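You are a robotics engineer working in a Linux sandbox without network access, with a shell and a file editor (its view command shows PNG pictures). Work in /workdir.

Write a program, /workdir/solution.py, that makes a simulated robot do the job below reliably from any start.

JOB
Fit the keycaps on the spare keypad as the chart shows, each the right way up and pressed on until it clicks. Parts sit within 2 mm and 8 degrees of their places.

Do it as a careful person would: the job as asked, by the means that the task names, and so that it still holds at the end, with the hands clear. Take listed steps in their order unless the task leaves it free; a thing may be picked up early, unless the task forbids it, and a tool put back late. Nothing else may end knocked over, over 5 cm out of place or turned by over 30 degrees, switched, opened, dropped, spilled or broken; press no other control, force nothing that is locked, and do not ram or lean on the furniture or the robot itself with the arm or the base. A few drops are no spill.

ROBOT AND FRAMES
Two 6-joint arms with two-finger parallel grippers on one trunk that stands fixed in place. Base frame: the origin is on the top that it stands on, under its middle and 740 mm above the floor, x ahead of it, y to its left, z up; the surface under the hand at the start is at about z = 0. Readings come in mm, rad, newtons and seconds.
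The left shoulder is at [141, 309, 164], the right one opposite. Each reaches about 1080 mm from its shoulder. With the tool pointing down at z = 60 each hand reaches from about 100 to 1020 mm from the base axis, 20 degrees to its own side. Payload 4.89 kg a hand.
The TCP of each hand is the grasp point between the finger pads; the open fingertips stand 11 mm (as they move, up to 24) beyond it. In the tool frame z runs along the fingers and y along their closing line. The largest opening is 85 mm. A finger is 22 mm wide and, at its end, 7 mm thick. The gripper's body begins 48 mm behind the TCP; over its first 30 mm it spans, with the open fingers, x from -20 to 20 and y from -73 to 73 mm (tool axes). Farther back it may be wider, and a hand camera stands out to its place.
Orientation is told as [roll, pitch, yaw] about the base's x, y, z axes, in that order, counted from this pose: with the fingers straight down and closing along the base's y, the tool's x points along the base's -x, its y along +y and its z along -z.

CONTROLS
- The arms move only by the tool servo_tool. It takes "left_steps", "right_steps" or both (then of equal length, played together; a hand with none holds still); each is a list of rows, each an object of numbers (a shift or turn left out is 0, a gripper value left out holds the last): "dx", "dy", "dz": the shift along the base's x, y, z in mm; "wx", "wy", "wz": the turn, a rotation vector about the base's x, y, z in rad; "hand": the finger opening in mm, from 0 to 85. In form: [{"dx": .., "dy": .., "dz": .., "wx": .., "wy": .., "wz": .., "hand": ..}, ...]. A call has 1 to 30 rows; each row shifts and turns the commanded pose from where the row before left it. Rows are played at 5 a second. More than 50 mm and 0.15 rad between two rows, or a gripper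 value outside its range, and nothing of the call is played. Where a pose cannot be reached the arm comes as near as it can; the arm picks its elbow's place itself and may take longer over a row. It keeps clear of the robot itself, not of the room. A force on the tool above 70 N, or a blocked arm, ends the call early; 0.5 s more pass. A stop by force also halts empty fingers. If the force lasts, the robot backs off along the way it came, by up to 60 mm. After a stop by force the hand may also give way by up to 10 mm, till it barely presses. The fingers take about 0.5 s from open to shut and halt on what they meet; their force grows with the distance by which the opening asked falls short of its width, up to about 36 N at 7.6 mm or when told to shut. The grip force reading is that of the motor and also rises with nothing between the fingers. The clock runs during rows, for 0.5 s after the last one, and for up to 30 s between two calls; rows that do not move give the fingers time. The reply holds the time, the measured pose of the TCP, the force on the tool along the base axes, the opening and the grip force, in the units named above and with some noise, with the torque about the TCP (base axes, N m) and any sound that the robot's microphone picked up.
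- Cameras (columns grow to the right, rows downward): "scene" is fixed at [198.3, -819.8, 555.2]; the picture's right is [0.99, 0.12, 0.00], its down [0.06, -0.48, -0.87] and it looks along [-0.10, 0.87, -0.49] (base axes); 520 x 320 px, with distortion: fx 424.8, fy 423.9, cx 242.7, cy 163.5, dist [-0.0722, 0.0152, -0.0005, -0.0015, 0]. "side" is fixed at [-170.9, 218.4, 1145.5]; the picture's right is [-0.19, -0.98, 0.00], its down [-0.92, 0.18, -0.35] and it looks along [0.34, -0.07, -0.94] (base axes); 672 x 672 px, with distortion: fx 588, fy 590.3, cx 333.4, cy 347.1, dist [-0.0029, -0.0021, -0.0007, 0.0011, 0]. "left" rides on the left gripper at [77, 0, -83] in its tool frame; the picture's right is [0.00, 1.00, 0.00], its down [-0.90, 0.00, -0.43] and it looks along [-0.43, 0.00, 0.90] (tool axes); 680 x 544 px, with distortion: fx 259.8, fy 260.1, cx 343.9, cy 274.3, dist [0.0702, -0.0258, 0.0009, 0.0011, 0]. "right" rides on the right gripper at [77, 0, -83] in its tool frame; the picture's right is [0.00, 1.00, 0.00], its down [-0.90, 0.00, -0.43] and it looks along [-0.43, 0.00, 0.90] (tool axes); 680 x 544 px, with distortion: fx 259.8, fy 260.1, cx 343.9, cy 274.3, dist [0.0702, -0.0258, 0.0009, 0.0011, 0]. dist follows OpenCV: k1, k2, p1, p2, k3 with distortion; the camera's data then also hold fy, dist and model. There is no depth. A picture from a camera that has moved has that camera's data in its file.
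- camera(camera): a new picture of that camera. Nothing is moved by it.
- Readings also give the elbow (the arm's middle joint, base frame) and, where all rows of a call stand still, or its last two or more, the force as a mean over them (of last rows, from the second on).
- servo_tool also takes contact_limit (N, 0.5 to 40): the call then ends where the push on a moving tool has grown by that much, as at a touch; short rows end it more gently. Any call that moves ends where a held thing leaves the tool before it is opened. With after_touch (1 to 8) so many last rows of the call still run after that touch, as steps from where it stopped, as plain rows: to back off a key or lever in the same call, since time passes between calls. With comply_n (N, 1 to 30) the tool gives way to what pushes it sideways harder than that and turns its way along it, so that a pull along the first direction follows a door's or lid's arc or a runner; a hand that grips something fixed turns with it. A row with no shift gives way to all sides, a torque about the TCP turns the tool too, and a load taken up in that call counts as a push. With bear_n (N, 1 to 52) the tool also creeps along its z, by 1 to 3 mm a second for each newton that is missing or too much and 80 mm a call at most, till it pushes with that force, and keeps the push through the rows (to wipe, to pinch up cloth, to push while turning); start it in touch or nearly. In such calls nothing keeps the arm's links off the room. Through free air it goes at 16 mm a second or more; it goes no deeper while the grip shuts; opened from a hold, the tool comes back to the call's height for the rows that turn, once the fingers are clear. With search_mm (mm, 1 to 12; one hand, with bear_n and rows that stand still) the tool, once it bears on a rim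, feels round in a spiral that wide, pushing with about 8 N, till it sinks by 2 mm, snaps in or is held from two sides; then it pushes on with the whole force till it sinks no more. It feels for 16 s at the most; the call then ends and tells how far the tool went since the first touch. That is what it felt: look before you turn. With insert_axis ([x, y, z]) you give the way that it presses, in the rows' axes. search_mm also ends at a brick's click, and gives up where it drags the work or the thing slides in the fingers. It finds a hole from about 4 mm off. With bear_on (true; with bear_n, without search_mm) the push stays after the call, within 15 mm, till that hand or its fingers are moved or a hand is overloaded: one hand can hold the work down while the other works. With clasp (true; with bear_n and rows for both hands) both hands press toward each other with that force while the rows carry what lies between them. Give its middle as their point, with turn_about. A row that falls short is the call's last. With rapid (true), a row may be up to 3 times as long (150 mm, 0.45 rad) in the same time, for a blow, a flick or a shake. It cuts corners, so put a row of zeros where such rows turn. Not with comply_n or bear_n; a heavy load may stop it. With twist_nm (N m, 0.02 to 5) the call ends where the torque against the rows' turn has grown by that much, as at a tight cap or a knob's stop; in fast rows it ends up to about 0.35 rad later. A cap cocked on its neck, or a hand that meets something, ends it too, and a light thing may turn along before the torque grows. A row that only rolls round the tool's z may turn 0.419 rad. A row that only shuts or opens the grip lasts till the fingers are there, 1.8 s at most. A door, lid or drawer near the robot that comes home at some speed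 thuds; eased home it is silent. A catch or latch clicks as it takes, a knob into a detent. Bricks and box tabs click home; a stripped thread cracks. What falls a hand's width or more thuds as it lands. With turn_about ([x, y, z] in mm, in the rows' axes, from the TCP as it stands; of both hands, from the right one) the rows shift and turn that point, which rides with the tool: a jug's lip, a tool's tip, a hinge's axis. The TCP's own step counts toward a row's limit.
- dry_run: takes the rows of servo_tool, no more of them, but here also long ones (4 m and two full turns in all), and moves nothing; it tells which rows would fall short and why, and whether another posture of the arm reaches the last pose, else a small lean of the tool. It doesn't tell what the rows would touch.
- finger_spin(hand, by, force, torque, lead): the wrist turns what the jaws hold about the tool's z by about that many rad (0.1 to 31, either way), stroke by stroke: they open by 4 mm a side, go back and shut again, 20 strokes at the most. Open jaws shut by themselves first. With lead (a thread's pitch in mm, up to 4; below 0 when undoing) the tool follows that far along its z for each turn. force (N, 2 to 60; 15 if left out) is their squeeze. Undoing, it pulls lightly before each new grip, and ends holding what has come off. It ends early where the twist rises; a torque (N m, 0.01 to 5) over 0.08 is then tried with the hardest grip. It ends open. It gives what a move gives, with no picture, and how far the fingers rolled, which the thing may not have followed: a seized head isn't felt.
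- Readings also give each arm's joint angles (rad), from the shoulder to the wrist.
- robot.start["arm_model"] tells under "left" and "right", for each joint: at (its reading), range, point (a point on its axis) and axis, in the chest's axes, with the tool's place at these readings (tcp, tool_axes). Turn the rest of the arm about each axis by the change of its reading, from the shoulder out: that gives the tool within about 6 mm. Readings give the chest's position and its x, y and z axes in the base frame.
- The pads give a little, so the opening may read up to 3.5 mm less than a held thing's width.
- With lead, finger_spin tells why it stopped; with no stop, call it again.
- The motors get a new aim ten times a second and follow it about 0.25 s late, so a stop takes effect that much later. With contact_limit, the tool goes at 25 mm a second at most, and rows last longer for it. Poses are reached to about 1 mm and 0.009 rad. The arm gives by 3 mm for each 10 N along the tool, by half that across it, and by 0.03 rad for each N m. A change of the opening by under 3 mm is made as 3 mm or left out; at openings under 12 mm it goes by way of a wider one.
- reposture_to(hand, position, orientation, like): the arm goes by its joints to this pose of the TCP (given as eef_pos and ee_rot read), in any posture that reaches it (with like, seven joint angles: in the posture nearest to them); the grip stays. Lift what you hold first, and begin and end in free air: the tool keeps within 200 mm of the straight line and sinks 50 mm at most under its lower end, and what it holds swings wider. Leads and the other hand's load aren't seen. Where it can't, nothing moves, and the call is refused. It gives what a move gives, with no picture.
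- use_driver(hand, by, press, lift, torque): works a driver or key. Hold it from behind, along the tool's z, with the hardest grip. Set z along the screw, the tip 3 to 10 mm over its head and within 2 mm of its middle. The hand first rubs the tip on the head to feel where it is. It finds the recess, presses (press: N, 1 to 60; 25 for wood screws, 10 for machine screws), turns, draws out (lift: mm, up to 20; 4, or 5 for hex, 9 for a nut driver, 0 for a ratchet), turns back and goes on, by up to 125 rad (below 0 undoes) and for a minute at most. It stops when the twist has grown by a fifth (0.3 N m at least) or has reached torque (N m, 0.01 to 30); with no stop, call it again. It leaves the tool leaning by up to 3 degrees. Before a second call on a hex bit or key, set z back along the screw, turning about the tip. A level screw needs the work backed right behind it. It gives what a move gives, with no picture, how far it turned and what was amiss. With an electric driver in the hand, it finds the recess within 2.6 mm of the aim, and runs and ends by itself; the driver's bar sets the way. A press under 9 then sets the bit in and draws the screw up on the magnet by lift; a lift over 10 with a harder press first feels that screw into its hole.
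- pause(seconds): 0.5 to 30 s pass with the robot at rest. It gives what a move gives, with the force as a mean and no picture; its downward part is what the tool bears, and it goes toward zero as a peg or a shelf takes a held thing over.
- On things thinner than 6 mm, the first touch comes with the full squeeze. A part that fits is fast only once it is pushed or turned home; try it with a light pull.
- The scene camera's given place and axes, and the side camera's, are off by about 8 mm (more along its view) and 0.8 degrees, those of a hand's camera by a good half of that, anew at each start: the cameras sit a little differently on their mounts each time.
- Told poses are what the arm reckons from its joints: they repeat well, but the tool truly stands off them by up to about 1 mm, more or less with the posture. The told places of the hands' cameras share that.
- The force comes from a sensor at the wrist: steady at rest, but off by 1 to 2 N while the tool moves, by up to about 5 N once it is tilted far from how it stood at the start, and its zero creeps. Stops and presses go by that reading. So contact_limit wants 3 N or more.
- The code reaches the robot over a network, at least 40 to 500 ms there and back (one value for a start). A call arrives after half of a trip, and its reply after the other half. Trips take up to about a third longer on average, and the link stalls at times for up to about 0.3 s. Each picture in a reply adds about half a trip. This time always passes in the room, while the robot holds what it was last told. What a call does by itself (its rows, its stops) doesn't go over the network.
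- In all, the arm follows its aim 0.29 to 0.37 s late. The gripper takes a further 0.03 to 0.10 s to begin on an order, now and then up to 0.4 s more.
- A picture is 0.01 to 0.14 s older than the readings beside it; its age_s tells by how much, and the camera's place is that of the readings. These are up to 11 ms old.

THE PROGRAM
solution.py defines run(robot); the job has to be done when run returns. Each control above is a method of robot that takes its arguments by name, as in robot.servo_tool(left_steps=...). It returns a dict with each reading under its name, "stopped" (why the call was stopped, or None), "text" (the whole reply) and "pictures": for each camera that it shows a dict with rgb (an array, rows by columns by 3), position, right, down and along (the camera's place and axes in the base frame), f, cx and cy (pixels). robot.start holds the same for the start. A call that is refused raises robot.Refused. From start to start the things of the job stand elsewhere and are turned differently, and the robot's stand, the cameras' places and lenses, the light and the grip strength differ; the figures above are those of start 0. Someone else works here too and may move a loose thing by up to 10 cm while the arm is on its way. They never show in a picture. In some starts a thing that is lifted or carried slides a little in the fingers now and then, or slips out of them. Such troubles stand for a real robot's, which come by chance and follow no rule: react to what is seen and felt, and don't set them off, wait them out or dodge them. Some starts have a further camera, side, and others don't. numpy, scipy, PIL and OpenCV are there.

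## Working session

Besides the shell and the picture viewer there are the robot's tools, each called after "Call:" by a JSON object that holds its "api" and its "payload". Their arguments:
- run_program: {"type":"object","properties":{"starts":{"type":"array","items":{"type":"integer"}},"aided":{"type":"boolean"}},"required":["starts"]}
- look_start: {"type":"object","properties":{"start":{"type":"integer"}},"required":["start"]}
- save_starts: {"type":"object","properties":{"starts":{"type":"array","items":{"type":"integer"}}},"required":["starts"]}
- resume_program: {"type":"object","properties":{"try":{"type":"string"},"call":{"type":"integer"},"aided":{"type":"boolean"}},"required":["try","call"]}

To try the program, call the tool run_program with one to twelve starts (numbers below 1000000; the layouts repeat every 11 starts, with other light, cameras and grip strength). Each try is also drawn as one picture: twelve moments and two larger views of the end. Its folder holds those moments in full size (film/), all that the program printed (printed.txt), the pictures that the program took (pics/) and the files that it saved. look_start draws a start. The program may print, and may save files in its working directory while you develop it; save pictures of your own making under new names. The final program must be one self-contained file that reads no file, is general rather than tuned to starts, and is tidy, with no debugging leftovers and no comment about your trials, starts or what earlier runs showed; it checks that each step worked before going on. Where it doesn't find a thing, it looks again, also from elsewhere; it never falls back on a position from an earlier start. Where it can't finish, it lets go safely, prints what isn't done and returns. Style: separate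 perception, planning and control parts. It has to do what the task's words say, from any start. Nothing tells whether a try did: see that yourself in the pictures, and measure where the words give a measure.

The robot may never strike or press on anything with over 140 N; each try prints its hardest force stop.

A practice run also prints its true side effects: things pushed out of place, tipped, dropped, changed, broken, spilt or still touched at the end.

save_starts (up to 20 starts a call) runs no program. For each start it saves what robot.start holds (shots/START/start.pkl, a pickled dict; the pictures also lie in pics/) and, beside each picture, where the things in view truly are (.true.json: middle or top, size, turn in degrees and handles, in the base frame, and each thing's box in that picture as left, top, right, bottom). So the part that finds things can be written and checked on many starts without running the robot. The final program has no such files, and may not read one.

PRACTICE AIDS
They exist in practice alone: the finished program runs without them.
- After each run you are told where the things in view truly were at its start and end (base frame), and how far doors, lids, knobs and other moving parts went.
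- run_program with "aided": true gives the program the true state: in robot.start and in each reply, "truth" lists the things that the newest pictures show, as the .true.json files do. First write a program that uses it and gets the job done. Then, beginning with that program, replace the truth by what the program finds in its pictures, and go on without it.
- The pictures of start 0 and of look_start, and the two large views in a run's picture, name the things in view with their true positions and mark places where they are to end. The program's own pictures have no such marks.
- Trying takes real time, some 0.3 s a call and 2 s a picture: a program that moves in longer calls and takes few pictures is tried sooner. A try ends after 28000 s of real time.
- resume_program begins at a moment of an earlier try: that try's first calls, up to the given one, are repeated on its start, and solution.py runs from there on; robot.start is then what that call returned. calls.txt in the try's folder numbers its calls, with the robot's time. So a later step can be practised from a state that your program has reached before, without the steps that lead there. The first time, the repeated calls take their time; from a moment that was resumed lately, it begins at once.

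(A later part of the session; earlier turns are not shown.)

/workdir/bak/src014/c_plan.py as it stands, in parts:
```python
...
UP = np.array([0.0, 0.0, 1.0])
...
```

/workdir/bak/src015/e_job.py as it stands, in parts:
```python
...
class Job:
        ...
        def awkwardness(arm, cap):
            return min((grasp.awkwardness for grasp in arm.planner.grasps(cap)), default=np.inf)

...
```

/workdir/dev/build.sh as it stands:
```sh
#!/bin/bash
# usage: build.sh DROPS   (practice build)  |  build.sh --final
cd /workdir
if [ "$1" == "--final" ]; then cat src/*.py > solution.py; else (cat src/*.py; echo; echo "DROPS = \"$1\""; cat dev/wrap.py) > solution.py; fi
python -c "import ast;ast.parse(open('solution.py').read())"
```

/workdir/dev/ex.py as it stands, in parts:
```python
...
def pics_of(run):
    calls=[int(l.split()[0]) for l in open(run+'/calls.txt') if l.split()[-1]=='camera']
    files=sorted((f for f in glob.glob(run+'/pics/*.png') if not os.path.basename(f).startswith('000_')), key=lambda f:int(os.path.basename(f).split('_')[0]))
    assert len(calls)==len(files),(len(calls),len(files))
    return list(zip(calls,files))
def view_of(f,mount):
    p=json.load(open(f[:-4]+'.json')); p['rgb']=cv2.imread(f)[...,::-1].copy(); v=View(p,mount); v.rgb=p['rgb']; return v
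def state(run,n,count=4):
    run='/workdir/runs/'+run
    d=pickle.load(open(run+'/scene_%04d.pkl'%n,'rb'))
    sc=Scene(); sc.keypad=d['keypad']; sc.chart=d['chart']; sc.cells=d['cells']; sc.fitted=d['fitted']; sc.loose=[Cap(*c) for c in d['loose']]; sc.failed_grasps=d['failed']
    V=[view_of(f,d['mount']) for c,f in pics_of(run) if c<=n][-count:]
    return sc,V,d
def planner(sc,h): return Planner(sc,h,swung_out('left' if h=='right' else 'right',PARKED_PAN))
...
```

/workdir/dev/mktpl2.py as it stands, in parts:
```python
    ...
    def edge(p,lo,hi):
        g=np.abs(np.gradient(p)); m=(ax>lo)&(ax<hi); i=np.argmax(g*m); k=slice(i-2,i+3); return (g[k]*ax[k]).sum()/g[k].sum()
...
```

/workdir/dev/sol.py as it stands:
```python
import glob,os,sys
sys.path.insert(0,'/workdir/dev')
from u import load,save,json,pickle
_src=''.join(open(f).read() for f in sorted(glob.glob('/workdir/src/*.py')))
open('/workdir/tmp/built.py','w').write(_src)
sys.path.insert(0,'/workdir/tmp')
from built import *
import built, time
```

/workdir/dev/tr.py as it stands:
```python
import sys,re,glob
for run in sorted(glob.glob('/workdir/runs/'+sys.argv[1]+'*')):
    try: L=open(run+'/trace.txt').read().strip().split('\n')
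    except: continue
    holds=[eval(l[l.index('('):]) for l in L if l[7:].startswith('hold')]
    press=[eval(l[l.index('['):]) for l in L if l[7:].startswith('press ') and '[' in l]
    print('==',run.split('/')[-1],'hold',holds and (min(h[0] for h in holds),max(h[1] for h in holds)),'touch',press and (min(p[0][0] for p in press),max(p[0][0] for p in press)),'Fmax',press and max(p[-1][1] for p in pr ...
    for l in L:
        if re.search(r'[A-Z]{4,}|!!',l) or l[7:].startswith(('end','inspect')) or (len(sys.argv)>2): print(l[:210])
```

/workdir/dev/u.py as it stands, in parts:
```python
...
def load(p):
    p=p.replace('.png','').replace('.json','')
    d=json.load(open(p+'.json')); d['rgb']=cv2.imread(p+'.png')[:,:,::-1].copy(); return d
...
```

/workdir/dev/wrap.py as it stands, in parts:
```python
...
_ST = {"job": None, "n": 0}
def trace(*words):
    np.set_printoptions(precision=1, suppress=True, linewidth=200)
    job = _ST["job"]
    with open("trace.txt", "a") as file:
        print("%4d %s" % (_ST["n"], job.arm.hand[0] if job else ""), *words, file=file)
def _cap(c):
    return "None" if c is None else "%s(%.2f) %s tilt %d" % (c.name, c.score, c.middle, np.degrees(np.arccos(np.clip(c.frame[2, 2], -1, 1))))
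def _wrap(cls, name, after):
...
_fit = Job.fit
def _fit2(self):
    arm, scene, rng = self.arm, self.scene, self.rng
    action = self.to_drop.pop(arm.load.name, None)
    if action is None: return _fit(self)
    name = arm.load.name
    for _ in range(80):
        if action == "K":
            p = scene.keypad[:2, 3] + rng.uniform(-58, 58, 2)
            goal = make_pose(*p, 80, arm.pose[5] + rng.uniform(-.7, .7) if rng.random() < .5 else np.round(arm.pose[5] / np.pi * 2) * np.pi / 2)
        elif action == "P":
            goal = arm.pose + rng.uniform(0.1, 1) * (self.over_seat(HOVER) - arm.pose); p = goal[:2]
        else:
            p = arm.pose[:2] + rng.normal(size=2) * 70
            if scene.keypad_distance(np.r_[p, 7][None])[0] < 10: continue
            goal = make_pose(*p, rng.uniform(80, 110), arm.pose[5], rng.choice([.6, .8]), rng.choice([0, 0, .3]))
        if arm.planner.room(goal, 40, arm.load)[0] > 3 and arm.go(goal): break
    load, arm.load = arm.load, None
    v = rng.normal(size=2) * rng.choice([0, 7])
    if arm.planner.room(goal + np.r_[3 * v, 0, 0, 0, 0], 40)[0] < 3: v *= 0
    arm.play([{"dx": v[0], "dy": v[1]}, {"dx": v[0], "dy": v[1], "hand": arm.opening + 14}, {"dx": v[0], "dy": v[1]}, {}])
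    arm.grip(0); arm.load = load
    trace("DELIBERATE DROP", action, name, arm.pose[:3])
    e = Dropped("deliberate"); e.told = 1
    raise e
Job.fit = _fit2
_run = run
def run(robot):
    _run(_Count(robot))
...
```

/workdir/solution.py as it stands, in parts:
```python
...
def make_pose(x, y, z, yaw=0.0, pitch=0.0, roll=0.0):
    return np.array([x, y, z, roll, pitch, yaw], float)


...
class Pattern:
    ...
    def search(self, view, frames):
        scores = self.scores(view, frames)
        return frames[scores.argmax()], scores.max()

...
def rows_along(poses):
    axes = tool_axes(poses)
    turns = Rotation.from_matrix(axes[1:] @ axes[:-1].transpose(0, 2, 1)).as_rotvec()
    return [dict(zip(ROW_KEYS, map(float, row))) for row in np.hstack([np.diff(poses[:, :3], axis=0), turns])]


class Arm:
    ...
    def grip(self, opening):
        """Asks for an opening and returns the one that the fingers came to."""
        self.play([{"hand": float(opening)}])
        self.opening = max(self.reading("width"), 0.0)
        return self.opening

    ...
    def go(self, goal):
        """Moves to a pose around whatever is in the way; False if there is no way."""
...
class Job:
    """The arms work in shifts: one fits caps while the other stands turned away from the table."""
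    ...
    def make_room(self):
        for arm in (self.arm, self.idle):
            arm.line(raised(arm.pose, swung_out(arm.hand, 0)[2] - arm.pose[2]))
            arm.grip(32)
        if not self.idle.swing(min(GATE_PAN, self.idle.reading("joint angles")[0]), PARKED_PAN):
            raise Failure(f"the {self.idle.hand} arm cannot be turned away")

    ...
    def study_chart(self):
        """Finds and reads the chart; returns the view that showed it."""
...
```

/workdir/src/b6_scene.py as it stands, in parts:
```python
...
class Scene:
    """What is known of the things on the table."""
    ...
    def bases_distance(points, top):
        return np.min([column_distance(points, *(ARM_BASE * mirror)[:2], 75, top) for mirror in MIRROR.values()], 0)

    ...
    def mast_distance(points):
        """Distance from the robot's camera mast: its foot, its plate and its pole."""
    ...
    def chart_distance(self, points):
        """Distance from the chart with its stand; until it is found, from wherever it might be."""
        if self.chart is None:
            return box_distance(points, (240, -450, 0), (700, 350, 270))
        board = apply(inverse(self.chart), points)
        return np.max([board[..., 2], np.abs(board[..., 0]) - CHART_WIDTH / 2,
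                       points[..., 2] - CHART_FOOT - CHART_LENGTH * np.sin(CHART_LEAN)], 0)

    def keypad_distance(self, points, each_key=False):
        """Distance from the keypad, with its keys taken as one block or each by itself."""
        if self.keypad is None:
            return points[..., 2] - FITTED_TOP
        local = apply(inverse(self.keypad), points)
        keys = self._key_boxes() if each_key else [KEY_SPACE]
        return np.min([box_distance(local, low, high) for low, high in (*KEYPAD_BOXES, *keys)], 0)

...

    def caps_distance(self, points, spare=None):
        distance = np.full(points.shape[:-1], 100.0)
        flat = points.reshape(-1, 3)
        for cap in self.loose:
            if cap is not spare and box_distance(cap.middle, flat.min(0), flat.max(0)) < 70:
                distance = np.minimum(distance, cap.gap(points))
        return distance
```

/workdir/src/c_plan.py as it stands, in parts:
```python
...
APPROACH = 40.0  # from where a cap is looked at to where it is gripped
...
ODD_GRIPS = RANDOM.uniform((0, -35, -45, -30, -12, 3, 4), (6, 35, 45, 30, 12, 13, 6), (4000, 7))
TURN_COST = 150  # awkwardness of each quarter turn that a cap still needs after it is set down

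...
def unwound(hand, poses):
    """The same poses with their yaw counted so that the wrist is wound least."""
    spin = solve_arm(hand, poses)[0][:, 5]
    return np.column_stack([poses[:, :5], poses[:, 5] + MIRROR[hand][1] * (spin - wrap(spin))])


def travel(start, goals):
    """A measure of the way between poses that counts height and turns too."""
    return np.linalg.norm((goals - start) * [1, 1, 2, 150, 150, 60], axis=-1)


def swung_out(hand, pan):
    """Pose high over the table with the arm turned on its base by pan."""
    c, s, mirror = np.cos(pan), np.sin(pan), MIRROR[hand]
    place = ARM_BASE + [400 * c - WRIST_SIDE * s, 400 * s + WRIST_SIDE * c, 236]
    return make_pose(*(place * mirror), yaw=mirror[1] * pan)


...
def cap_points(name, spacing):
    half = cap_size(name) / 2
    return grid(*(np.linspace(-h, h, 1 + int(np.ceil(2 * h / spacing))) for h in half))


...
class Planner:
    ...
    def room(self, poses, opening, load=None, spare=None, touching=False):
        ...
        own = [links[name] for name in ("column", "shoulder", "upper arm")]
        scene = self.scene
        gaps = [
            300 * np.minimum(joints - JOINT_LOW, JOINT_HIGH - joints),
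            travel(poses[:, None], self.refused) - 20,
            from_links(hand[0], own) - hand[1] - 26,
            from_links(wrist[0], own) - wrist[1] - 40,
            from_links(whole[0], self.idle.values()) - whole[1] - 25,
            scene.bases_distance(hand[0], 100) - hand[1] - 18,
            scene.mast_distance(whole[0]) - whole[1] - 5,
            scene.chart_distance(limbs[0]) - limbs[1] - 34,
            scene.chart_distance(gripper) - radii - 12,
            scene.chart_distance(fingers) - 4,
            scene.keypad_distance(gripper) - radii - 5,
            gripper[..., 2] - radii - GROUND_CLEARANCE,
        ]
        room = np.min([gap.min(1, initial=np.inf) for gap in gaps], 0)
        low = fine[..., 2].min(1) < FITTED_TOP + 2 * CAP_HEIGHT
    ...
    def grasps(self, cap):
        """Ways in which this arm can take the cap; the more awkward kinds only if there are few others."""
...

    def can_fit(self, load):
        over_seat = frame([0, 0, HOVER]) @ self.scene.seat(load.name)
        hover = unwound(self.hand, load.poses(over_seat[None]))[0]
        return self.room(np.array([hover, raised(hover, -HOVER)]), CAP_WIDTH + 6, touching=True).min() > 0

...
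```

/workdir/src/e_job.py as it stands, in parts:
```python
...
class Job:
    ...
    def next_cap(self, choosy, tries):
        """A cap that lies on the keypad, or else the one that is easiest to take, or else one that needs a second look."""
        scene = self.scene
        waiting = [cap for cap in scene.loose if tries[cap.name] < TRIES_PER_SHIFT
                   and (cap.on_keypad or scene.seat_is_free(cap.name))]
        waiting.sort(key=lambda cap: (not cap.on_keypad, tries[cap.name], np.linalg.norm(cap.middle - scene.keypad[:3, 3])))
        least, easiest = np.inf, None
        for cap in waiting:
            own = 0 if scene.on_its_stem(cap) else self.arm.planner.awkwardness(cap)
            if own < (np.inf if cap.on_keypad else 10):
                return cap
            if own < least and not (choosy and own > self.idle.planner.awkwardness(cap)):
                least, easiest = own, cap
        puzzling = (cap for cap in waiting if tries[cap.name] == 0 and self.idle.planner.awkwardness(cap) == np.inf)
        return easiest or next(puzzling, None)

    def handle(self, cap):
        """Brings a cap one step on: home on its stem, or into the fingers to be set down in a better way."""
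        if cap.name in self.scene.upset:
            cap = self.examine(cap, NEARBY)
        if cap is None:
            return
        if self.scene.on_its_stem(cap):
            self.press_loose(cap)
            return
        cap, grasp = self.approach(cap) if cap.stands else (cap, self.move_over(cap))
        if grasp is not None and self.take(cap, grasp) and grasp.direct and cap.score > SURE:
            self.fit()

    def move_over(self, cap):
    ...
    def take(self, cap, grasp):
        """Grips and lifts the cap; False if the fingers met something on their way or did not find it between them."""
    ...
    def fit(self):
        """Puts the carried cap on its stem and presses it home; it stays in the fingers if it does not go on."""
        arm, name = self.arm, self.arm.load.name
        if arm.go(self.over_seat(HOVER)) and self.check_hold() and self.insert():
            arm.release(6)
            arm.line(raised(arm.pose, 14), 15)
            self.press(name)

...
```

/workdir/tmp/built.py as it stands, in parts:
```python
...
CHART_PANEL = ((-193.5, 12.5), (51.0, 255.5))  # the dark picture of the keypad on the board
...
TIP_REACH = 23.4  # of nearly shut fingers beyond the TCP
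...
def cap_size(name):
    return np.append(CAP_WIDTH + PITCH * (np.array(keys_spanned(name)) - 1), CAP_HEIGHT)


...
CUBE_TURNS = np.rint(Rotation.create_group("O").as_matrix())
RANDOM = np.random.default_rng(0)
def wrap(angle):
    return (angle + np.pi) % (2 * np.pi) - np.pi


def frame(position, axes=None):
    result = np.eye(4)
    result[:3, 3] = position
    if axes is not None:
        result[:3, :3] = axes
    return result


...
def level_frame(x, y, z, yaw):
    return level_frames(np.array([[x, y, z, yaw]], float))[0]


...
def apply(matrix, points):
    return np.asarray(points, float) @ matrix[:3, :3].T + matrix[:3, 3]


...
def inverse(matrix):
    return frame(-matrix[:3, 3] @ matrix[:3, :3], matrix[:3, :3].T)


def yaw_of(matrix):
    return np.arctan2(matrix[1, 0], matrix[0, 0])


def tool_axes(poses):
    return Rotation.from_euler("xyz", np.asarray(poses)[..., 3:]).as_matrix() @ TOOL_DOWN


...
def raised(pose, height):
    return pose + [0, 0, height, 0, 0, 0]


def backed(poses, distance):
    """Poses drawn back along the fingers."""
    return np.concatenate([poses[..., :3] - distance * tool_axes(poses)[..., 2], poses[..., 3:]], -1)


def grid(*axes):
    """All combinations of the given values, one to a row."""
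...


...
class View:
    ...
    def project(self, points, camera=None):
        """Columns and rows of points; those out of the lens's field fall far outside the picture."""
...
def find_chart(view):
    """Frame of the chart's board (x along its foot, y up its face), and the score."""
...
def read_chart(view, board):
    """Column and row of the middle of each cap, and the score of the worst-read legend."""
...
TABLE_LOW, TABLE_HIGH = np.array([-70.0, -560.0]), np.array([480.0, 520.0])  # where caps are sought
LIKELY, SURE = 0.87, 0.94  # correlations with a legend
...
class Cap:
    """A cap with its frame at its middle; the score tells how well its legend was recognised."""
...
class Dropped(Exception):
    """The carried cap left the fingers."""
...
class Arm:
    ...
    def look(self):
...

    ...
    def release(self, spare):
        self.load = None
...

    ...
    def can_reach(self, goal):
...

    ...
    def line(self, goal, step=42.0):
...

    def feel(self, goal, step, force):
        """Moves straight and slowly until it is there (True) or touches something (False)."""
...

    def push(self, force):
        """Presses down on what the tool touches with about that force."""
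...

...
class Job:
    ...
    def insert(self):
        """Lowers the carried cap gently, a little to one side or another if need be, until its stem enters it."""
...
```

```bash
cd /workdir && cp -r src bak/src023 && python - <<'E'
def sub(f,a,b):
    s=open(f).read(); assert s.count(a)==1,(f,a,s.count(a)); open(f,'w').write(s.replace(a,b))
sub('src/c_plan.py','''    def can_fit(self, load):
''','''    def drags(self, cap, start):
        """Ways to draw a cap out of a tight spot: a pose whose shut fingers rest on it, and a level shift; best first."""
        scene, size = self.scene, cap_size(cap.name)
        outline = apply(cap.frame, cap_points(cap.name, 7))
        headings = np.linspace(0, 2 * np.pi, 36, endpoint=False)
        shifts = DRAG * np.column_stack([np.cos(headings), np.sin(headings), 0 * headings])
        gaps = scene.clearance(outline + np.linspace(0 * shifts, shifts, 8)[:, :, None], cap).min(-1)
        gains = np.where((gaps > min(gaps[0, 0], 1) - 1.5).all(0), gaps[-1] - gaps[0], 0)
        if gains.max() < 3:
            return []
        ways = RANDOM.choice(np.flatnonzero(gains > gains.max() / 2), len(TOUCHES))
        poses = unwound(self.hand, np.column_stack([np.zeros((len(ways), 3)), TOUCHES[:, 2:]]))
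        corners = grid([-11, 11], [-7, 7], [TIP_REACH]) @ tool_axes(poses).transpose(0, 2, 1)
        top = cap.middle + np.abs(cap.frame[2, :3]) @ size / 2 * UP + TOUCHES[:, :3] * [1, 1, 0]
        poses[:, :3] = top - corners[np.arange(len(ways)), corners[..., 2].argmin(1)]
        poses, moves = unwound(self.hand, poses), np.column_stack([shifts[ways], np.zeros((len(ways), 3))])
        room = np.full(len(poses), np.inf)
        for share, way in ((0, 0), (0, APPROACH / 2), (0, APPROACH), (0.5, 0), (1, 0), (1, APPROACH / 2)):
            free = room > 0
            if free.any():
                room[free] = np.minimum(room[free], self.room(backed(poses + share * moves, way)[free], 0, spare=cap))
        cost = 4 * np.hypot(*TOUCHES[:, :2].T) - gains[ways] - 3 * np.minimum(room, 8) + travel(start, poses) / 50
        return [(poses[i], moves[i]) for i in np.argsort(cost) if room[i] > 0]

    def can_fit(self, load):
''')
sub('src/c_plan.py','''TURN_COST = 150 ''','''# Ways to rest a fingertip on a cap, in rows: offset from its middle along x and y; roll, pitch and yaw of the tool.
TOUCHES = RANDOM.uniform((-6, -6, -0.7, -1.0, -np.pi), (6, 6, 0.7, 1.0, np.pi), (3000, 5))
DRAG = 40.0  # how far a cap is drawn out of a tight spot
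TURN_COST = 150 ''')
sub('src/b6_scene.py','''    def caps_distance(self''','''    def clearance(self, points, spare):
        """Distance of low points from all that stands on the table but the spare cap, and from the table's edge."""
        return np.min([self.keypad_distance(points), self.mast_distance(points), self.bases_distance(points, 100),
                       self.chart_distance(points), self.caps_distance(points, spare), points[..., 0] - TABLE_LOW[0]], 0)

    def caps_distance(self''')
E
cat > tmp/mc3.py <<'E'
import sys; sys.path.insert(0,'/workdir/dev')
from ex import *
part=int(sys.argv[1]); rng=np.random.default_rng(part)
def tell(sc,c):
    res=[]
    for h in('left','right'):
        P=planner(sc,h); G=P.grasps(c); D=P.drags(c,swung_out(h,0)) if not G else []
        res.append((len(G),len(D)))
        if G: break
    return res
if part==0:
    sc,V,d=state('016_start57',338,1); print('slot',tell(sc,[c for c in sc.loose if c.name=='9'][0]))
    sc,V,d=state('022_start62',755,1); print('base',tell(sc,[c for c in sc.loose if c.name=='6'][0]))
pk=[sorted(glob.glob(r+'/scene_*.pkl'))[0] for r in sorted(glob.glob('/workdir/runs/0[12][236]_*')) if glob.glob(r+'/scene_*.pkl')]
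out=[];t0=time.time()
while time.time()-t0<400:
    d=pickle.load(open(rng.choice(pk),'rb'))
    sc=Scene(); sc.keypad=d['keypad']; sc.chart=d['chart']; sc.cells=d['cells']
    name=rng.choice(['5','5','5','8','8','0','ENT']); size=cap_size(name)
    kind=rng.choice(['base','mast','chart','keypad'])
    turn=level_frame(0,0,0,rng.uniform(-np.pi,np.pi))[:3,:3]@CUBE_TURNS[rng.integers(24)]
    z=np.abs(turn[2])@size/2
    if z>11: continue
    ps=np.c_[rng.uniform(-45,400,3000),rng.uniform(-400,400,3000),np.full(3000,z)]
    o=ps[:,None]+cap_points(name,7)@turn.T
    g=dict(base=sc.bases_distance(o,100),mast=sc.mast_distance(o),chart=sc.chart_distance(o),keypad=sc.keypad_distance(o))
    g={k:v.min(1) for k,v in g.items()}
    ok=(np.min(list(g.values()),0)>0)&(g[kind]<15)&(apply(inverse(sc.chart),ps)[:,2]>0)
    if not ok.any(): continue
    i=np.flatnonzero(ok)[0]
    cap=Cap(name,frame(ps[i],turn)); sc.loose=[cap]
    out.append((str(kind),str(name),ps[i].round(),{k:round(float(v[i])) for k,v in g.items() if v[i]<30},tell(sc,cap)))
pickle.dump(out,open('/workdir/tmp/mc%d.pkl'%part,'wb'))
E
export OMP_NUM_THREADS=1; (timeout 560 python tmp/mc3.py 0 & timeout 560 python tmp/mc3.py 1; wait)
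cat > tmp/mc4.py <<'E'
import pickle,numpy as np,collections
R=sum((pickle.load(open('/workdir/tmp/mc%d.pkl'%i,'rb')) for i in (0,1)),[])
n=collections.Counter(r[0] for r in R); bad=[r for r in R if not any(g for g,a in r[-1])]; worse=[r for r in bad if not any(a for g,a in r[-1])]
print(n,'\nno grasp',collections.Counter(r[0] for r in bad),'\nno drag',collections.Counter(r[0] for r in worse))
for k in n:
    for r in [r for r in worse if r[0]==k][:8]: print(*r)
E
python tmp/mc4.py
```

```text
slot [(0, 95), (0, 50)]
base [(0, 0), (0, 0)]
Counter({'chart': 214, 'keypad': 197, 'base': 196, 'mast': 189}) 
no grasp Counter({'base': 67, 'mast': 8, 'keypad': 4}) 
no drag Counter({'base': 61})
base 5 [ -7. 353.   7.] {'base': 7} [(0, 0), (0, 0)]
base 5 [ 127. -360.    7.] {'base': 3} [(0, 0), (0, 0)]
base 5 [ 12. 347.   7.] {'base': 3} [(0, 0), (0, 0)]
base 5 [-21. 390.  10.] {'base': 0} [(0, 0), (0, 0)]
base 5 [118. 356.  10.] {'base': 4} [(0, 0), (0, 0)]
base 8 [ 120. -363.   10.] {'base': 0} [(0, 0), (0, 0)]
base 5 [  73. -331.   10.] {'base': 3} [(0, 0), (0, 0)]
base 5 [  19. -343.   10.] {'base': 0} [(0, 0), (0, 0)]
```

```bash
cd /workdir && cat src/*.py > solution.py && cat >> solution.py <<'E'

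def run(robot):
    job = Job(robot)
    job.make_room()
    job.study_chart()
    job.scene.keypad = level_frame(168, 0, 0, -np.pi/2)
    arm = job.arm
    arm.grip(0)
    for side in (1, -1):
        base = np.array([60, 420 * side, 0.])
        for az in (-50, 0, 50):
            a = np.radians(az); out = np.array([np.sin(a), -side * np.cos(a), 0])
            res = []
            for lean in (30, 45, 57):
              for flip in (0, 1):
                heading = np.arctan2(out[1], out[0])
                pose = make_pose(0, 0, 0, heading + flip * np.pi, np.radians(lean) * (1 - 2 * flip))
                z = tool_axes(pose)[:, 2]
                assert z @ out < 0
                corners = grid([-11, 11], [0], [TIP_REACH]) @ tool_axes(pose).T
                low = corners[corners[:, 2].argmin()]
                def at(r, h=22): 
                    p = pose.copy(); p[:3] = base + r * out + [0, 0, h] - low
                    return unwound('right', p[None])[0]
                s = at(135, 45)
                if arm.planner.room(s, 0)[0] < 1 or not arm.go(s):
                    res.append("%d/%d:x" % (lean, flip)); continue
                rs = np.arange(124, 68, -2)
                poses = np.array([arm.pose] + [at(r) for r in rs])
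                text = robot.dry_run(right_steps=rows_along(poses))["text"]
                m = re.search(r"fall short: rows? (\d+)", text)
                mine = arm.planner.room(poses[1:], 0)
                res.append("%d/%d:%s(%s)" % (lean, flip, rs[int(m[1]) - 1] if m else "ok", rs[np.argmax(mine < 0)]))
                last = text
            print("side", side, "az", az, *res)
    print(last[:600])
E
```

```text
(no output)
```

Call:
{"api": "run_program", "payload": {"starts": [73]}}

```text
start 73: the program ran to its end; ended at 349 s after 165 calls; force stops 0; side effects: none; picture: runs/024_start73/film.png
truly, at the start (base frame, mm): seven keycap middle [3.0, -183.0, 7.0], turned 85.0 degrees; eight keycap middle [81.0, 234.0, 7.0], turned 93.0 degrees; nine keycap middle [231.0, -150.0, 7.0], turned 145.0 degrees; four keycap middle [72.0, 106.0, 7.0], turned -87.0 degrees; five keycap middle [83.0, -270.0, 7.0], turned 179.0 degrees; six keycap middle [-19.0, 199.0, 7.0], turned 44.0 degrees; one keycap middle [217.0, 232.0, 7.0], turned 14.0 degrees; two keycap middle [127.0, -254.0, 7.0], turned 117.0 degrees; three keycap middle [-8.0, 252.0, 7.0], turned 165.0 degrees; clear keycap middle [165.0, 155.0, 7.0], turned 23.0 degrees; delete keycap middle [224.0, -214.0, 7.0], turned 177.0 degrees; double zero keycap middle [98.0, -212.0, 7.0], turned 166.0 degrees; zero keycap middle [223.0, 129.0, 7.0], turned 175.0 degrees; enter keycap middle [319.0, -269.0, 7.0], turned -52.0 degrees; keypad chart middle [438.0, 53.0, 133.0], turned -82.0 degrees
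truly, at the end (base frame, mm): seven keycap middle [3.0, -183.0, 7.0], turned 85.0 degrees; eight keycap middle [81.0, 234.0, 7.0], turned 93.0 degrees; nine keycap middle [231.0, -150.0, 7.0], turned 145.0 degrees; four keycap middle [72.0, 106.0, 7.0], turned -87.0 degrees; five keycap middle [83.0, -270.0, 7.0], turned 179.0 degrees; six keycap middle [-19.0, 199.0, 7.0], turned 44.0 degrees; one keycap middle [217.0, 232.0, 7.0], turned 14.0 degrees; two keycap middle [127.0, -254.0, 7.0], turned 117.0 degrees; three keycap middle [-8.0, 252.0, 7.0], turned 165.0 degrees; clear keycap middle [165.0, 155.0, 7.0], turned 23.0 degrees; delete keycap middle [224.0, -214.0, 7.0], turned 177.0 degrees; double zero keycap middle [98.0, -212.0, 7.0], turned 166.0 degrees; zero keycap middle [223.0, 129.0, 7.0], turned 175.0 degrees; enter keycap middle [319.0, -269.0, 7.0], turned -52.0 degrees
side 1 az -50 30/0:ok(124) 30/1:ok(112) 45/0:x 45/1:x 57/0:x 57/1:x
side 1 az 0 30/0:ok(124) 30/1:ok(112) 45/0:x 45/1:x 57/0:x 57/1:x
side 1 az 50 30/0:ok(124) 30/1:ok(112) 45/0:ok(108) 45/1:ok(108) 57/0:x 57/1:x
side -1 az -50 30/0:x 30/1:ok(120) 45/0:ok(108) 45/1:ok(108) 57/0:ok(104) 57/1:ok(124)
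side -1 az 0 30/0:x 30/1:ok(120) 45/0:ok(108) 45/1:ok(108) 57/0:ok(104) 57/1:ok(124)
side -1 az 50 30/0:x 30/1:ok(120) 45/0:ok(108) 45/1:ok(108) 57/0:ok(104) 57/1:ok(124)
every row is in reach
```

```bash
cd /workdir && python - <<'E'
def sub(f,a,b):
    s=open(f).read(); assert s.count(a)==1,(f,a,s.count(a)); open(f,'w').write(s.replace(a,b))
sub('src/c_plan.py','''            scene.bases_distance(hand[0], 100) - hand[1] - 18,
''','''            scene.bases_distance(gripper, 100) - radii - 18,
            scene.bases_distance(fingers, 100) - 5,
''')
E
sed -i 's/while time.time()-t0<400/while time.time()-t0<150/; s/kind=rng.choice(\[.*\])$/kind="base"/' tmp/mc3.py; grep -n "kind=" tmp/mc3.py
export OMP_NUM_THREADS=1; (timeout 560 python tmp/mc3.py 0 & timeout 560 python tmp/mc3.py 1; wait); python tmp/mc4.py
```

```text
20:    kind="base"
slot [(0, 95), (0, 50)]
base [(11, 0)]
Counter({'base': 480}) 
no grasp Counter() 
no drag Counter()
```

```bash
cd /workdir && python - <<'E'
def sub(f,a,b):
    s=open(f).read(); assert s.count(a)==1,(f,a,s.count(a)); open(f,'w').write(s.replace(a,b))
sub('src/e_job.py','''        if grasp is not None and self.take(cap, grasp) and grasp.direct and cap.score > SURE:
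            self.fit()
''','''        if grasp is not None:
            if self.take(cap, grasp) and grasp.direct and cap.score > SURE:
                self.fit()
        elif cap is not None and not cap.on_keypad and self.is_cornered(cap):
            self.drag(cap)

    def is_cornered(self, cap):
        return not any(arm.planner.grasps(cap) for arm in (self.arm, self.idle))

    def drag(self, cap):
        """Rests the shut fingers lightly on a cap and draws it into the open."""
        arm = self.arm
        arm.grip(0)
        for touch, move in arm.planner.drags(cap, arm.pose)[:6]:
            if arm.go(backed(touch, APPROACH)) and arm.can_reach(touch + move):
                if arm.feel(backed(touch, 5), 4, 5) and not arm.feel(raised(touch, -2), 1, 4):
                    arm.push(5)
                    start = arm.pose
                    arm.feel(start + move, 3, 12)
                    cap.frame[:2, 3] += (arm.pose - start)[:2]
                self.scene.upset.add(cap.name)
                arm.line(backed(arm.pose, APPROACH / 2), 15)
                return
''')
sub('src/e_job.py','''        puzzling = (cap for cap in waiting if tries[cap.name] == 0 and self.idle.planner.awkwardness(cap) == np.inf)
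        return easiest or next(puzzling, None)
''','''        return easiest or next((cap for cap in waiting if tries[cap.name] < 2 and self.is_cornered(cap)), None)
''')
sub('src/e_job.py','''or else one that needs a second look."""''','''or else one that is cornered."""''')
sub('src/e_job.py','''"""Brings a cap one step on: home on its stem, or into the fingers to be set down in a better way."""''','''"""Brings a cap one step on: home on its stem, into the fingers to be set down in a better way, or out of a corner."""''')
sub('dev/wrap.py','''    name = arm.load.name
    for _ in range(80):
''','''    name = arm.load.name
    if action in "BMS":
        pts = np.c_[rng.uniform(-20, 330, 200000), rng.uniform(-400, 400, 200000), np.full(200000, 7)]
        kd, ch, ms, bs = scene.keypad_distance(pts), scene.chart_distance(pts), scene.mast_distance(pts), scene.bases_distance(pts, 100)
        ok = {"B": (bs > 13) & (bs < 17), "M": (ms > 12) & (ms < 19) & (kd > 12) & (kd < 27), "S": (kd > 5) & (ch > 5) & (kd + ch < 32)}[action]
        pts = pts[ok & (scene.caps_distance(pts) > 18)]
        if len(pts) == 0: return _fit(self)
        pts = pts[rng.integers(len(pts), size=2500)]
        pts[:, 2] = rng.uniform(12, 45, len(pts))
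        fr = np.tile(np.eye(4), (len(pts), 1, 1)); fr[:, :3, 3] = pts
        fr[:, :3, :3] = Rotation.from_euler("ZYX", rng.uniform((-np.pi, -.9, -.9), (np.pi, .9, .9), (len(pts), 3))).as_matrix()
        ps = unwound(arm.hand, arm.load.poses(fr))
        room = np.min([arm.planner.room(backed(ps, w), arm.opening + 8, arm.load) for w in (0, 20, 40)], 0)
        for i in np.argsort(np.where(room > 0, pts[:, 2], 999))[:min(8, (room > 0).sum())]:
            if arm.go(backed(ps[i], 40)) and arm.can_reach(ps[i]):
                arm.feel(ps[i], 4, 5)
                load = arm.load; arm.release(6); arm.line(backed(ps[i], 40), 15); arm.load = load
                trace("DELIBERATE DROP", action, name, pts[i])
                e = Dropped("deliberate"); e.told = 1
                raise e
        return _fit(self)
    for _ in range(80):
''')
open('dev/wrap.py','a').write('''_wrap(Job, "drag", lambda s, r, c: trace("DRAG", _cap(c), "rpy", np.degrees(s.arm.pose[3:]), s.last_stop, _ST.pop("push", None)))
''')
E
dev/build.sh BMSM && echo ok
```

```text
ok
```

Call:
{"api": "run_program", "payload": {"starts": [90,84,88]}}

```text
start 90: the program ran to its end; ended at 35 s after 24 calls; force stops 0; side effects: none; picture: runs/025_start90/film.png
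truly, at the start (base frame, mm): seven keycap middle [6.0, -298.0, 7.0], turned -78.0 degrees; eight keycap middle [99.0, 90.0, 7.0], turned 177.0 degrees; nine keycap middle [85.0, -194.0, 7.0], turned -67.0 degrees; five keycap middle [165.0, -331.0, 7.0], turned -130.0 degrees; six keycap middle [70.0, -110.0, 7.0], turned 143.0 degrees; one keycap middle [88.0, 173.0, 7.0], turned 60.0 degrees; two keycap middle [175.0, -428.0, 7.0], turned 61.0 degrees; three keycap middle [107.0, 240.0, 7.0], turned -52.0 degrees; clear keycap middle [101.0, 39.0, 7.0], turned -12.0 degrees; delete keycap middle [115.0, -269.0, 7.0], turned -26.0 degrees; double zero keycap middle [-5.0, -148.0, 7.0], turned -79.0 degrees; zero keycap middle [192.0, 124.0, 7.0], turned 137.0 degrees; enter keycap middle [197.0, -258.0, 7.0], turned 28.0 degrees; keypad chart middle [350.0, -175.0, 133.0], turned -84.0 degrees
truly, at the end (base frame, mm): seven keycap middle [6.0, -298.0, 7.0], turned -78.0 degrees; eight keycap middle [99.0, 90.0, 7.0], turned 177.0 degrees; nine keycap middle [85.0, -194.0, 7.0], turned -67.0 degrees; four keycap middle [250.0, 192.0, 7.0], turned -104.0 degrees; five keycap middle [165.0, -331.0, 7.0], turned -130.0 degrees; six keycap middle [70.0, -110.0, 7.0], turned 143.0 degrees; one keycap middle [88.0, 173.0, 7.0], turned 60.0 degrees; two keycap middle [175.0, -428.0, 7.0], turned 61.0 degrees; three keycap middle [107.0, 240.0, 7.0], turned -52.0 degrees; clear keycap middle [101.0, 39.0, 7.0], turned -12.0 degrees; delete keycap middle [115.0, -269.0, 7.0], turned -26.0 degrees; double zero keycap middle [-5.0, -148.0, 7.0], turned -79.0 degrees; zero keycap middle [192.0, 124.0, 7.0], turned 137.0 degrees; enter keycap middle [197.0, -258.0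, 7.0], turned 28.0 degrees; keypad chart middle [350.0, -175.0, 133.0], turned -84.0 degrees
Stopped (Failure): the chart cannot be read
Not fitted: 0, 1, 2, 3, 4, 5, 6, 7, 8, 9, 00, CLR, DEL, ENT.

start 84: the program ran to its end; ended at 1359 s after 793 calls; force stops 0; side effects: none; picture: runs/025_start84/film.png
truly, at the start (base frame, mm): seven keycap middle [3.0, -183.0, 7.0], turned 85.0 degrees; eight keycap middle [81.0, 234.0, 7.0], turned 93.0 degrees; nine keycap middle [231.0, -150.0, 7.0], turned 145.0 degrees; four keycap middle [72.0, 106.0, 7.0], turned -87.0 degrees; five keycap middle [83.0, -270.0, 7.0], turned 179.0 degrees; six keycap middle [-19.0, 199.0, 7.0], turned 44.0 degrees; one keycap middle [217.0, 232.0, 7.0], turned 14.0 degrees; two keycap middle [127.0, -254.0, 7.0], turned 117.0 degrees; three keycap middle [-8.0, 252.0, 7.0], turned 165.0 degrees; clear keycap middle [165.0, 155.0, 7.0], turned 23.0 degrees; delete keycap middle [224.0, -214.0, 7.0], turned 177.0 degrees; double zero keycap middle [98.0, -212.0, 7.0], turned 166.0 degrees; zero keycap middle [223.0, 129.0, 7.0], turned 175.0 degrees; enter keycap middle [319.0, -269.0, 7.0], turned -52.0 degrees; keypad chart middle [438.0, 53.0, 133.0], turned -82.0 degrees
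truly, at the end (base frame, mm): seven keycap middle [206.0, 29.0, 33.0], turned -90.0 degrees; eight keycap middle [206.0, 5.0, 33.0], turned -90.0 degrees; nine keycap middle [206.0, -20.0, 33.0], turned -90.0 degrees; four keycap middle [181.0, 30.0, 33.0], turned -91.0 degrees; five keycap middle [181.0, 4.0, 33.0], turned -90.0 degrees; six keycap middle [181.0, -21.0, 33.0], turned -89.0 degrees; one keycap middle [156.0, 29.0, 33.0], turned -89.0 degrees; two keycap middle [156.0, 4.0, 33.0], turned -89.0 degrees; three keycap middle [156.0, -21.0, 33.0], turned -90.0 degrees; clear keycap middle [206.0, -45.0, 33.0], turned -90.0 degrees; delete keycap middle [181.0, -45.0, 33.0], turned -90.0 degrees; double zero keycap middle [131.0, -21.0, 33.0], turned -90.0 degrees; zero keycap middle [59.0, -12.0, 7.0], turned 85.0 degrees; enter keycap middle [143.0, -45.0, 33.0], turned -90.0 degrees; keypad chart middle [438.0, 53.0, 133.0], turned -82.0 degrees
Not fitted: 0.

start 88: the program ran to its end; ended at 1781 s after 1022 calls; force stops 0; side effects: none; picture: runs/025_start88/film.png
truly, at the start (base frame, mm): seven keycap middle [26.0, -231.0, 7.0], turned -1.0 degrees; eight keycap middle [-2.0, 303.0, 7.0], turned 102.0 degrees; nine keycap middle [87.0, -132.0, 7.0], turned -67.0 degrees; four keycap middle [186.0, 197.0, 7.0], turned 109.0 degrees; five keycap middle [139.0, -181.0, 7.0], turned -116.0 degrees; six keycap middle [30.0, 154.0, 7.0], turned 24.0 degrees; one keycap middle [218.0, 266.0, 7.0], turned 125.0 degrees; two keycap middle [67.0, -309.0, 7.0], turned 55.0 degrees; three keycap middle [82.0, 201.0, 7.0], turned -124.0 degrees; clear keycap middle [243.0, 98.0, 7.0], turned 63.0 degrees; delete keycap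 middle [68.0, -252.0, 7.0], turned 99.0 degrees; double zero keycap middle [130.0, -235.0, 7.0], turned 112.0 degrees; zero keycap middle [345.0, 274.0, 7.0], turned -27.0 degrees; enter keycap middle [234.0, -254.0, 7.0], turned -150.0 degrees; keypad chart middle [449.0, -80.0, 133.0], turned -105.0 degrees
truly, at the end (base frame, mm): seven keycap middle [206.0, 29.0, 33.0], turned -91.0 degrees; eight keycap middle [206.0, 4.0, 33.0], turned -90.0 degrees; nine keycap middle [206.0, -21.0, 33.0], turned -90.0 degrees; four keycap middle [181.0, 30.0, 33.0], turned -90.0 degrees; five keycap middle [181.0, 4.0, 33.0], turned -90.0 degrees; six keycap middle [181.0, -21.0, 33.0], turned -90.0 degrees; one keycap middle [156.0, 29.0, 33.0], turned -90.0 degrees; two keycap middle [156.0, 4.0, 33.0], turned -91.0 degrees; three keycap middle [156.0, -20.0, 33.0], turned -90.0 degrees; clear keycap middle [206.0, -45.0, 33.0], turned -89.0 degrees; delete keycap middle [181.0, -45.0, 33.0], turned -90.0 degrees; double zero keycap middle [131.0, -21.0, 33.0], turned -90.0 degrees; zero keycap middle [131.0, 17.0, 33.0], turned -90.0 degrees; enter keycap middle [143.0, -46.0, 33.0], turned -90.0 degrees; keypad chart middle [449.0, -80.0, 133.0], turned -105.0 degrees
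All keycaps are fitted.
```

```bash
cd /workdir && python dev/tr.py 025 | cut -c1-200 | grep -v REFUSED | head -90; ls runs/025_start90/pics; cat > tmp/ch.py <<'E'
import sys; sys.path.insert(0,'/workdir/dev')
from ex import *
ims=[]
for c,f in pics_of('/workdir/runs/025_start90'):
    v=view_of(f,np.eye(4)); b,s=find_chart(v); cells,w=read_chart(v,b)
    print(c,round(s,3),round(w,3),b[:3,3].round(),np.degrees(yaw_of(b)).round(1))
    im=v.rgb.copy()
    (x0,y0),(x1,y1)=CHART_PANEL
    q=v.project(apply(b,[[x0,y0,0],[x1,y0,0],[x1,y1,0],[x0,y1,0]])).astype(np.int32)
    cv2.polylines(im,[q],True,(0,255,0),1); ims.append(im[:380])
cv2.imwrite('/workdir/tmp/ch.png',np.vstack([np.hstack(ims[:2]),np.hstack(ims[2:4])])[...,::-1])
E
OMP_NUM_THREADS=1 python tmp/ch.py
```

```text
== 025_start84 hold (0.96, 0.6) touch (1.0, 1.5) Fmax 38.1
 101 l DELIBERATE DROP M 0 [ 67.  -15.6  21. ]
 124 l EXAMINE 0 [161.2   0.1  38. ] (85, 85, 12) -> None
 127 l SEARCHED table 0 [ 91.2 -42.4  71.9] ['0(0.98) [ 58.  -11.3   7. ] tilt 0']
 483 l EXAMINE 0 [ 58.  -11.3   7. ] (15, 15, 6) -> 0(1.00) [ 58.1 -10.9   7. ] tilt 0
 487 l DRAG 0(0.98) [ 58.8 -10.8   7. ] tilt 0 rpy [   0.3  -17.1 -150.3] ('stopped in row 12 (left hand): the force on the tool changed', [180.2, 4.7, 64.6]) None
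 551 r DELIBERATE DROP M 8 [62.5 31.5 16.2]
 557 r SEARCHED table 8 [70.3 75.6 62.5] ['8(0.98) [65.4 27.2  7. ] tilt 0']
 616 r DRAG 0(0.97) [ 58.8 -11.6   7. ] tilt 0 rpy [ 0.  -0.1 90.1] ('stopped in row 12 (right hand): the force on the tool change', [154.9, -20.3, 64.6]) None
 634 r EXAMINE 8 [65.4 27.2  7. ] (15, 15, 6) -> 8(1.00) [65.9 27.   7. ] tilt 0
 645 r DRAG 8(0.99) [52.1 64.5  7. ] tilt 0 rpy [-12.8  43.8  46.6] ('stopped in row 7 (right hand): the force on the tool changed', [73.0, 33.1, 38.4]) [(-25.0, 4.3, None)]
 663 r EXAMINE 8 [52.1 64.5  7. ] (15, 15, 6) -> 8(1.00) [52.2 64.1  7. ] tilt 0
 682 r take 8(0.97) [52.5 64.7  7. ] tilt 0 rpy [  0. -15. 229.] INDIRECT 68 w 20.1 20.0 
 690 r SET DOWN 8(1.00) [ 70. 120.   7.] tilt 0 rpy [  0.1 -15.1 179.8]
 727 r DRAG 0(0.97) [ 59.  -11.4   7. ] tilt 0 rpy [ 0.  16.9 60. ] ('stopped in row 13 (right hand): the force on the tool change', [204.7, 4.7, 64.7]) None
 741 l DRAG 0(0.99) [ 58.8 -11.6   7. ] tilt 0 rpy [-0.2 -0.2 90.1] ('stopped in row 13 (right hand): the force on the tool change', [204.7, 4.7, 64.7]) None
 743 l DRAG 0(0.99) [ 58.8 -11.6   7. ] tilt 0 rpy [-0.2 -0.2 90.1] ('stopped in row 13 (right hand): the force on the tool change', [204.7, 4.7, 64.7]) None
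 757 r DRAG 0(0.97) [ 59.  -11.6   7. ] tilt 0 rpy [  0.1  -0.1 -89.9] ('stopped in row 13 (right hand): the force on the tool change', [204.7, 4.7, 64.7]) None
 759 r DRAG 0(0.97) [ 59.  -11.6   7. ] tilt 0 rpy [  0.1  -0.1 -89.9] ('stopped in row 13 (right hand): the force on the tool change', [204.7, 4.7, 64.7]) None
 773 l DRAG 0(0.99) [ 58.8 -11.6   7. ] tilt 0 rpy [ 0.   0.  90.2] ('stopped in row 13 (right hand): the force on the tool change', [204.7, 4.7, 64.7]) None
 775 l DRAG 0(0.99) [ 58.7 -11.6   7. ] tilt 0 rpy [ 0.   0.  90.2] ('stopped in row 13 (right hand): the force on the tool change', [204.7, 4.7, 64.7]) None
 789 r DRAG 0(0.97) [ 59.  -11.7   7. ] tilt 0 rpy [  0.1  -0.1 -90.2] ('stopped in row 13 (right hand): the force on the tool change', [204.7, 4.7, 64.7]) None
 791 r DRAG 0(0.97) [ 58.9 -11.7   7. ] tilt 0 rpy [  0.1  -0.1 -90.2] ('stopped in row 13 (right hand): the force on the tool change', [204.7, 4.7, 64.7]) None
 793 r end 1359.1 missing ['0']
== 025_start88 hold (0.97, 0.8) touch (0.9, 2.2) Fmax 23.7
 318 l DELIBERATE DROP M 00 [ 63.9 -22.   22.1]
 341 l EXAMINE 00 [162.7   0.1  38. ] (85, 85, 12) -> None
 360 l EXAMINE 00 [65.3  5.9 10. ] (15, 15, 6) -> 00(1.00) [64.9  6.5 10. ] tilt 90
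 360 l SEARCHED table 00 [102.9 -46.3  67.5] ['00(1.00) [64.9  6.5 10. ] tilt 90']
 383 l DELIBERATE DROP M ENT [ 62.2 -30.3  32.1]
 406 l EXAMINE ENT [162.7   0.1  38. ] (85, 85, 12) -> None
 435 l EXAMINE ENT [ 62.  -36.1  10. ] (15, 15, 6) -> None
 454 l EXAMINE ENT [ 60.  -73.2   7. ] (15, 15, 6) -> ENT(1.00) [ 60.6 -72.9   7. ] tilt 179
 454 l SEARCHED table ENT [100.2 -68.   68.9] ['ENT(1.00) [ 60.6 -72.9   7. ] tilt 179']
 568 l take 2(0.99) [  68.4 -309.9    7. ] tilt 0 rpy [   0.   -30.  -125.5] INDIRECT 82 w 20.1 20.0 
 576 l SET DOWN 2(1.00) [ 130. -270.    7.] tilt 0 rpy [ -0.2 -30.  -89.9]
 625 l EXAMINE 00 [64.9  6.5 10. ] (15, 15, 6) -> 00(1.00) [65.   6.5 10. ] tilt 90
 636 l take 00(1.00) [65.   6.5 10. ] tilt 90 rpy [-10.3  34.4   1.8] INDIRECT 332 w 21.1 21.8 
 646 l SET DOWN 00(1.00) [100. 120.  10.] tilt 90 rpy [ 0.3 35.7 -0.1]
 660 l EXAMINE 00 [100. 120.  10.] (15, 15, 6) -> 00(1.00) [ 98.7 121.9  10. ] tilt 90
 672 l take 00(1.00) [ 98.7 121.9  10. ] tilt 90 rpy [   0.   -37.  -170.9] INDIRECT 87 w 20.1 20.0 
 680 l SET DOWN 00(1.00) [160. 150.   7.] tilt 0 rpy [   0.6   53.  -179.6]
 696 l EXAMINE 00 [160. 150.   7.] (15, 15, 6) -> 00(1.00) [159.  150.1   7. ] tilt 0
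 815 r take 8(0.99) [ -1.8 302.    7. ] tilt 0 rpy [  0.  -15.  101.5] INDIRECT 55 w 20.1 20.0 
 823 r SET DOWN 8(1.00) [ 40. 240.   7.] tilt 0 rpy [  0.  -14.5  90. ]
 871 r EXAMINE ENT [ 60.6 -72.9   7. ] (15, 15, 6) -> ENT(1.00) [ 60.  -73.7   7. ] tilt 179
 882 r take ENT(1.00) [ 60.  -73.7   7. ] tilt 179 rpy [12.7 -6.3 37.3] INDIRECT 402 w 20.7 24.2 
 890 r SET DOWN ENT(1.00) [  40. -120.    7.] tilt 180 rpy [-0.3 -5.7 89.8]
 908 r EXAMINE ENT [  40. -120.    7.] (15, 15, 6) -> ENT(1.00) [  40.7 -120.5    7. ] tilt 180
 919 r take ENT(1.00) [  40.7 -120.5    7. ] tilt 180 rpy [  0.  -37.   -0.3] INDIRECT 251 w 44.9 45.0 
 927 r SET DOWN ENT(1.00) [  40. -120.   10.] tilt 90 rpy [ 0.  53.2  0.1]
 943 r EXAMINE ENT [  40. -120.   10.] (15, 15, 6) -> ENT(1.00) [  39.9 -120.9   10. ] tilt 90
 953 r take ENT(1.00) [  39.9 -120.9   10. ] tilt 90 rpy [  0.   45.  180.2] INDIRECT 116 w 44.9 45.0 
 963 r SET DOWN ENT(1.00) [  40. -120.    7.] tilt 0 rpy [  0.  -44.7 179.8]
 981 r EXAMINE ENT [  40. -120.    7.] (15, 15, 6) -> ENT(1.00) [  39.9 -120.5    7. ] tilt 0
1020 r inspect [] worst (0.99, 0.1)
1022 r end 1781.3 missing []
== 025_start90 hold [] touch [] Fmax []
22 r !! RUN Traceback (most recent call last):
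  24 r end 34.9 missing ['0', '00', '1', '2', '3', '4', '5', '6', '7', '8', '9', 'CLR', 'DEL', 'ENT']
000_left.json
000_left.png
000_right.json
000_right.png
000_scene.json
000_scene.png
000_side.json
000_side.png
015_right.json
015_right.png
019_right.json
019_right.png
023_right.json
023_right.png
026_right.json
026_right.png
13 0.742 0.834 [ 254. -189.    5.] -82.1
16 0.605 0.851 [ 251. -189.    5.] -84.4
19 0.132 0.239 [ 413. -339.    5.] -71.7
22 0.7 0.849 [ 253. -187.    5.] -82.6
```

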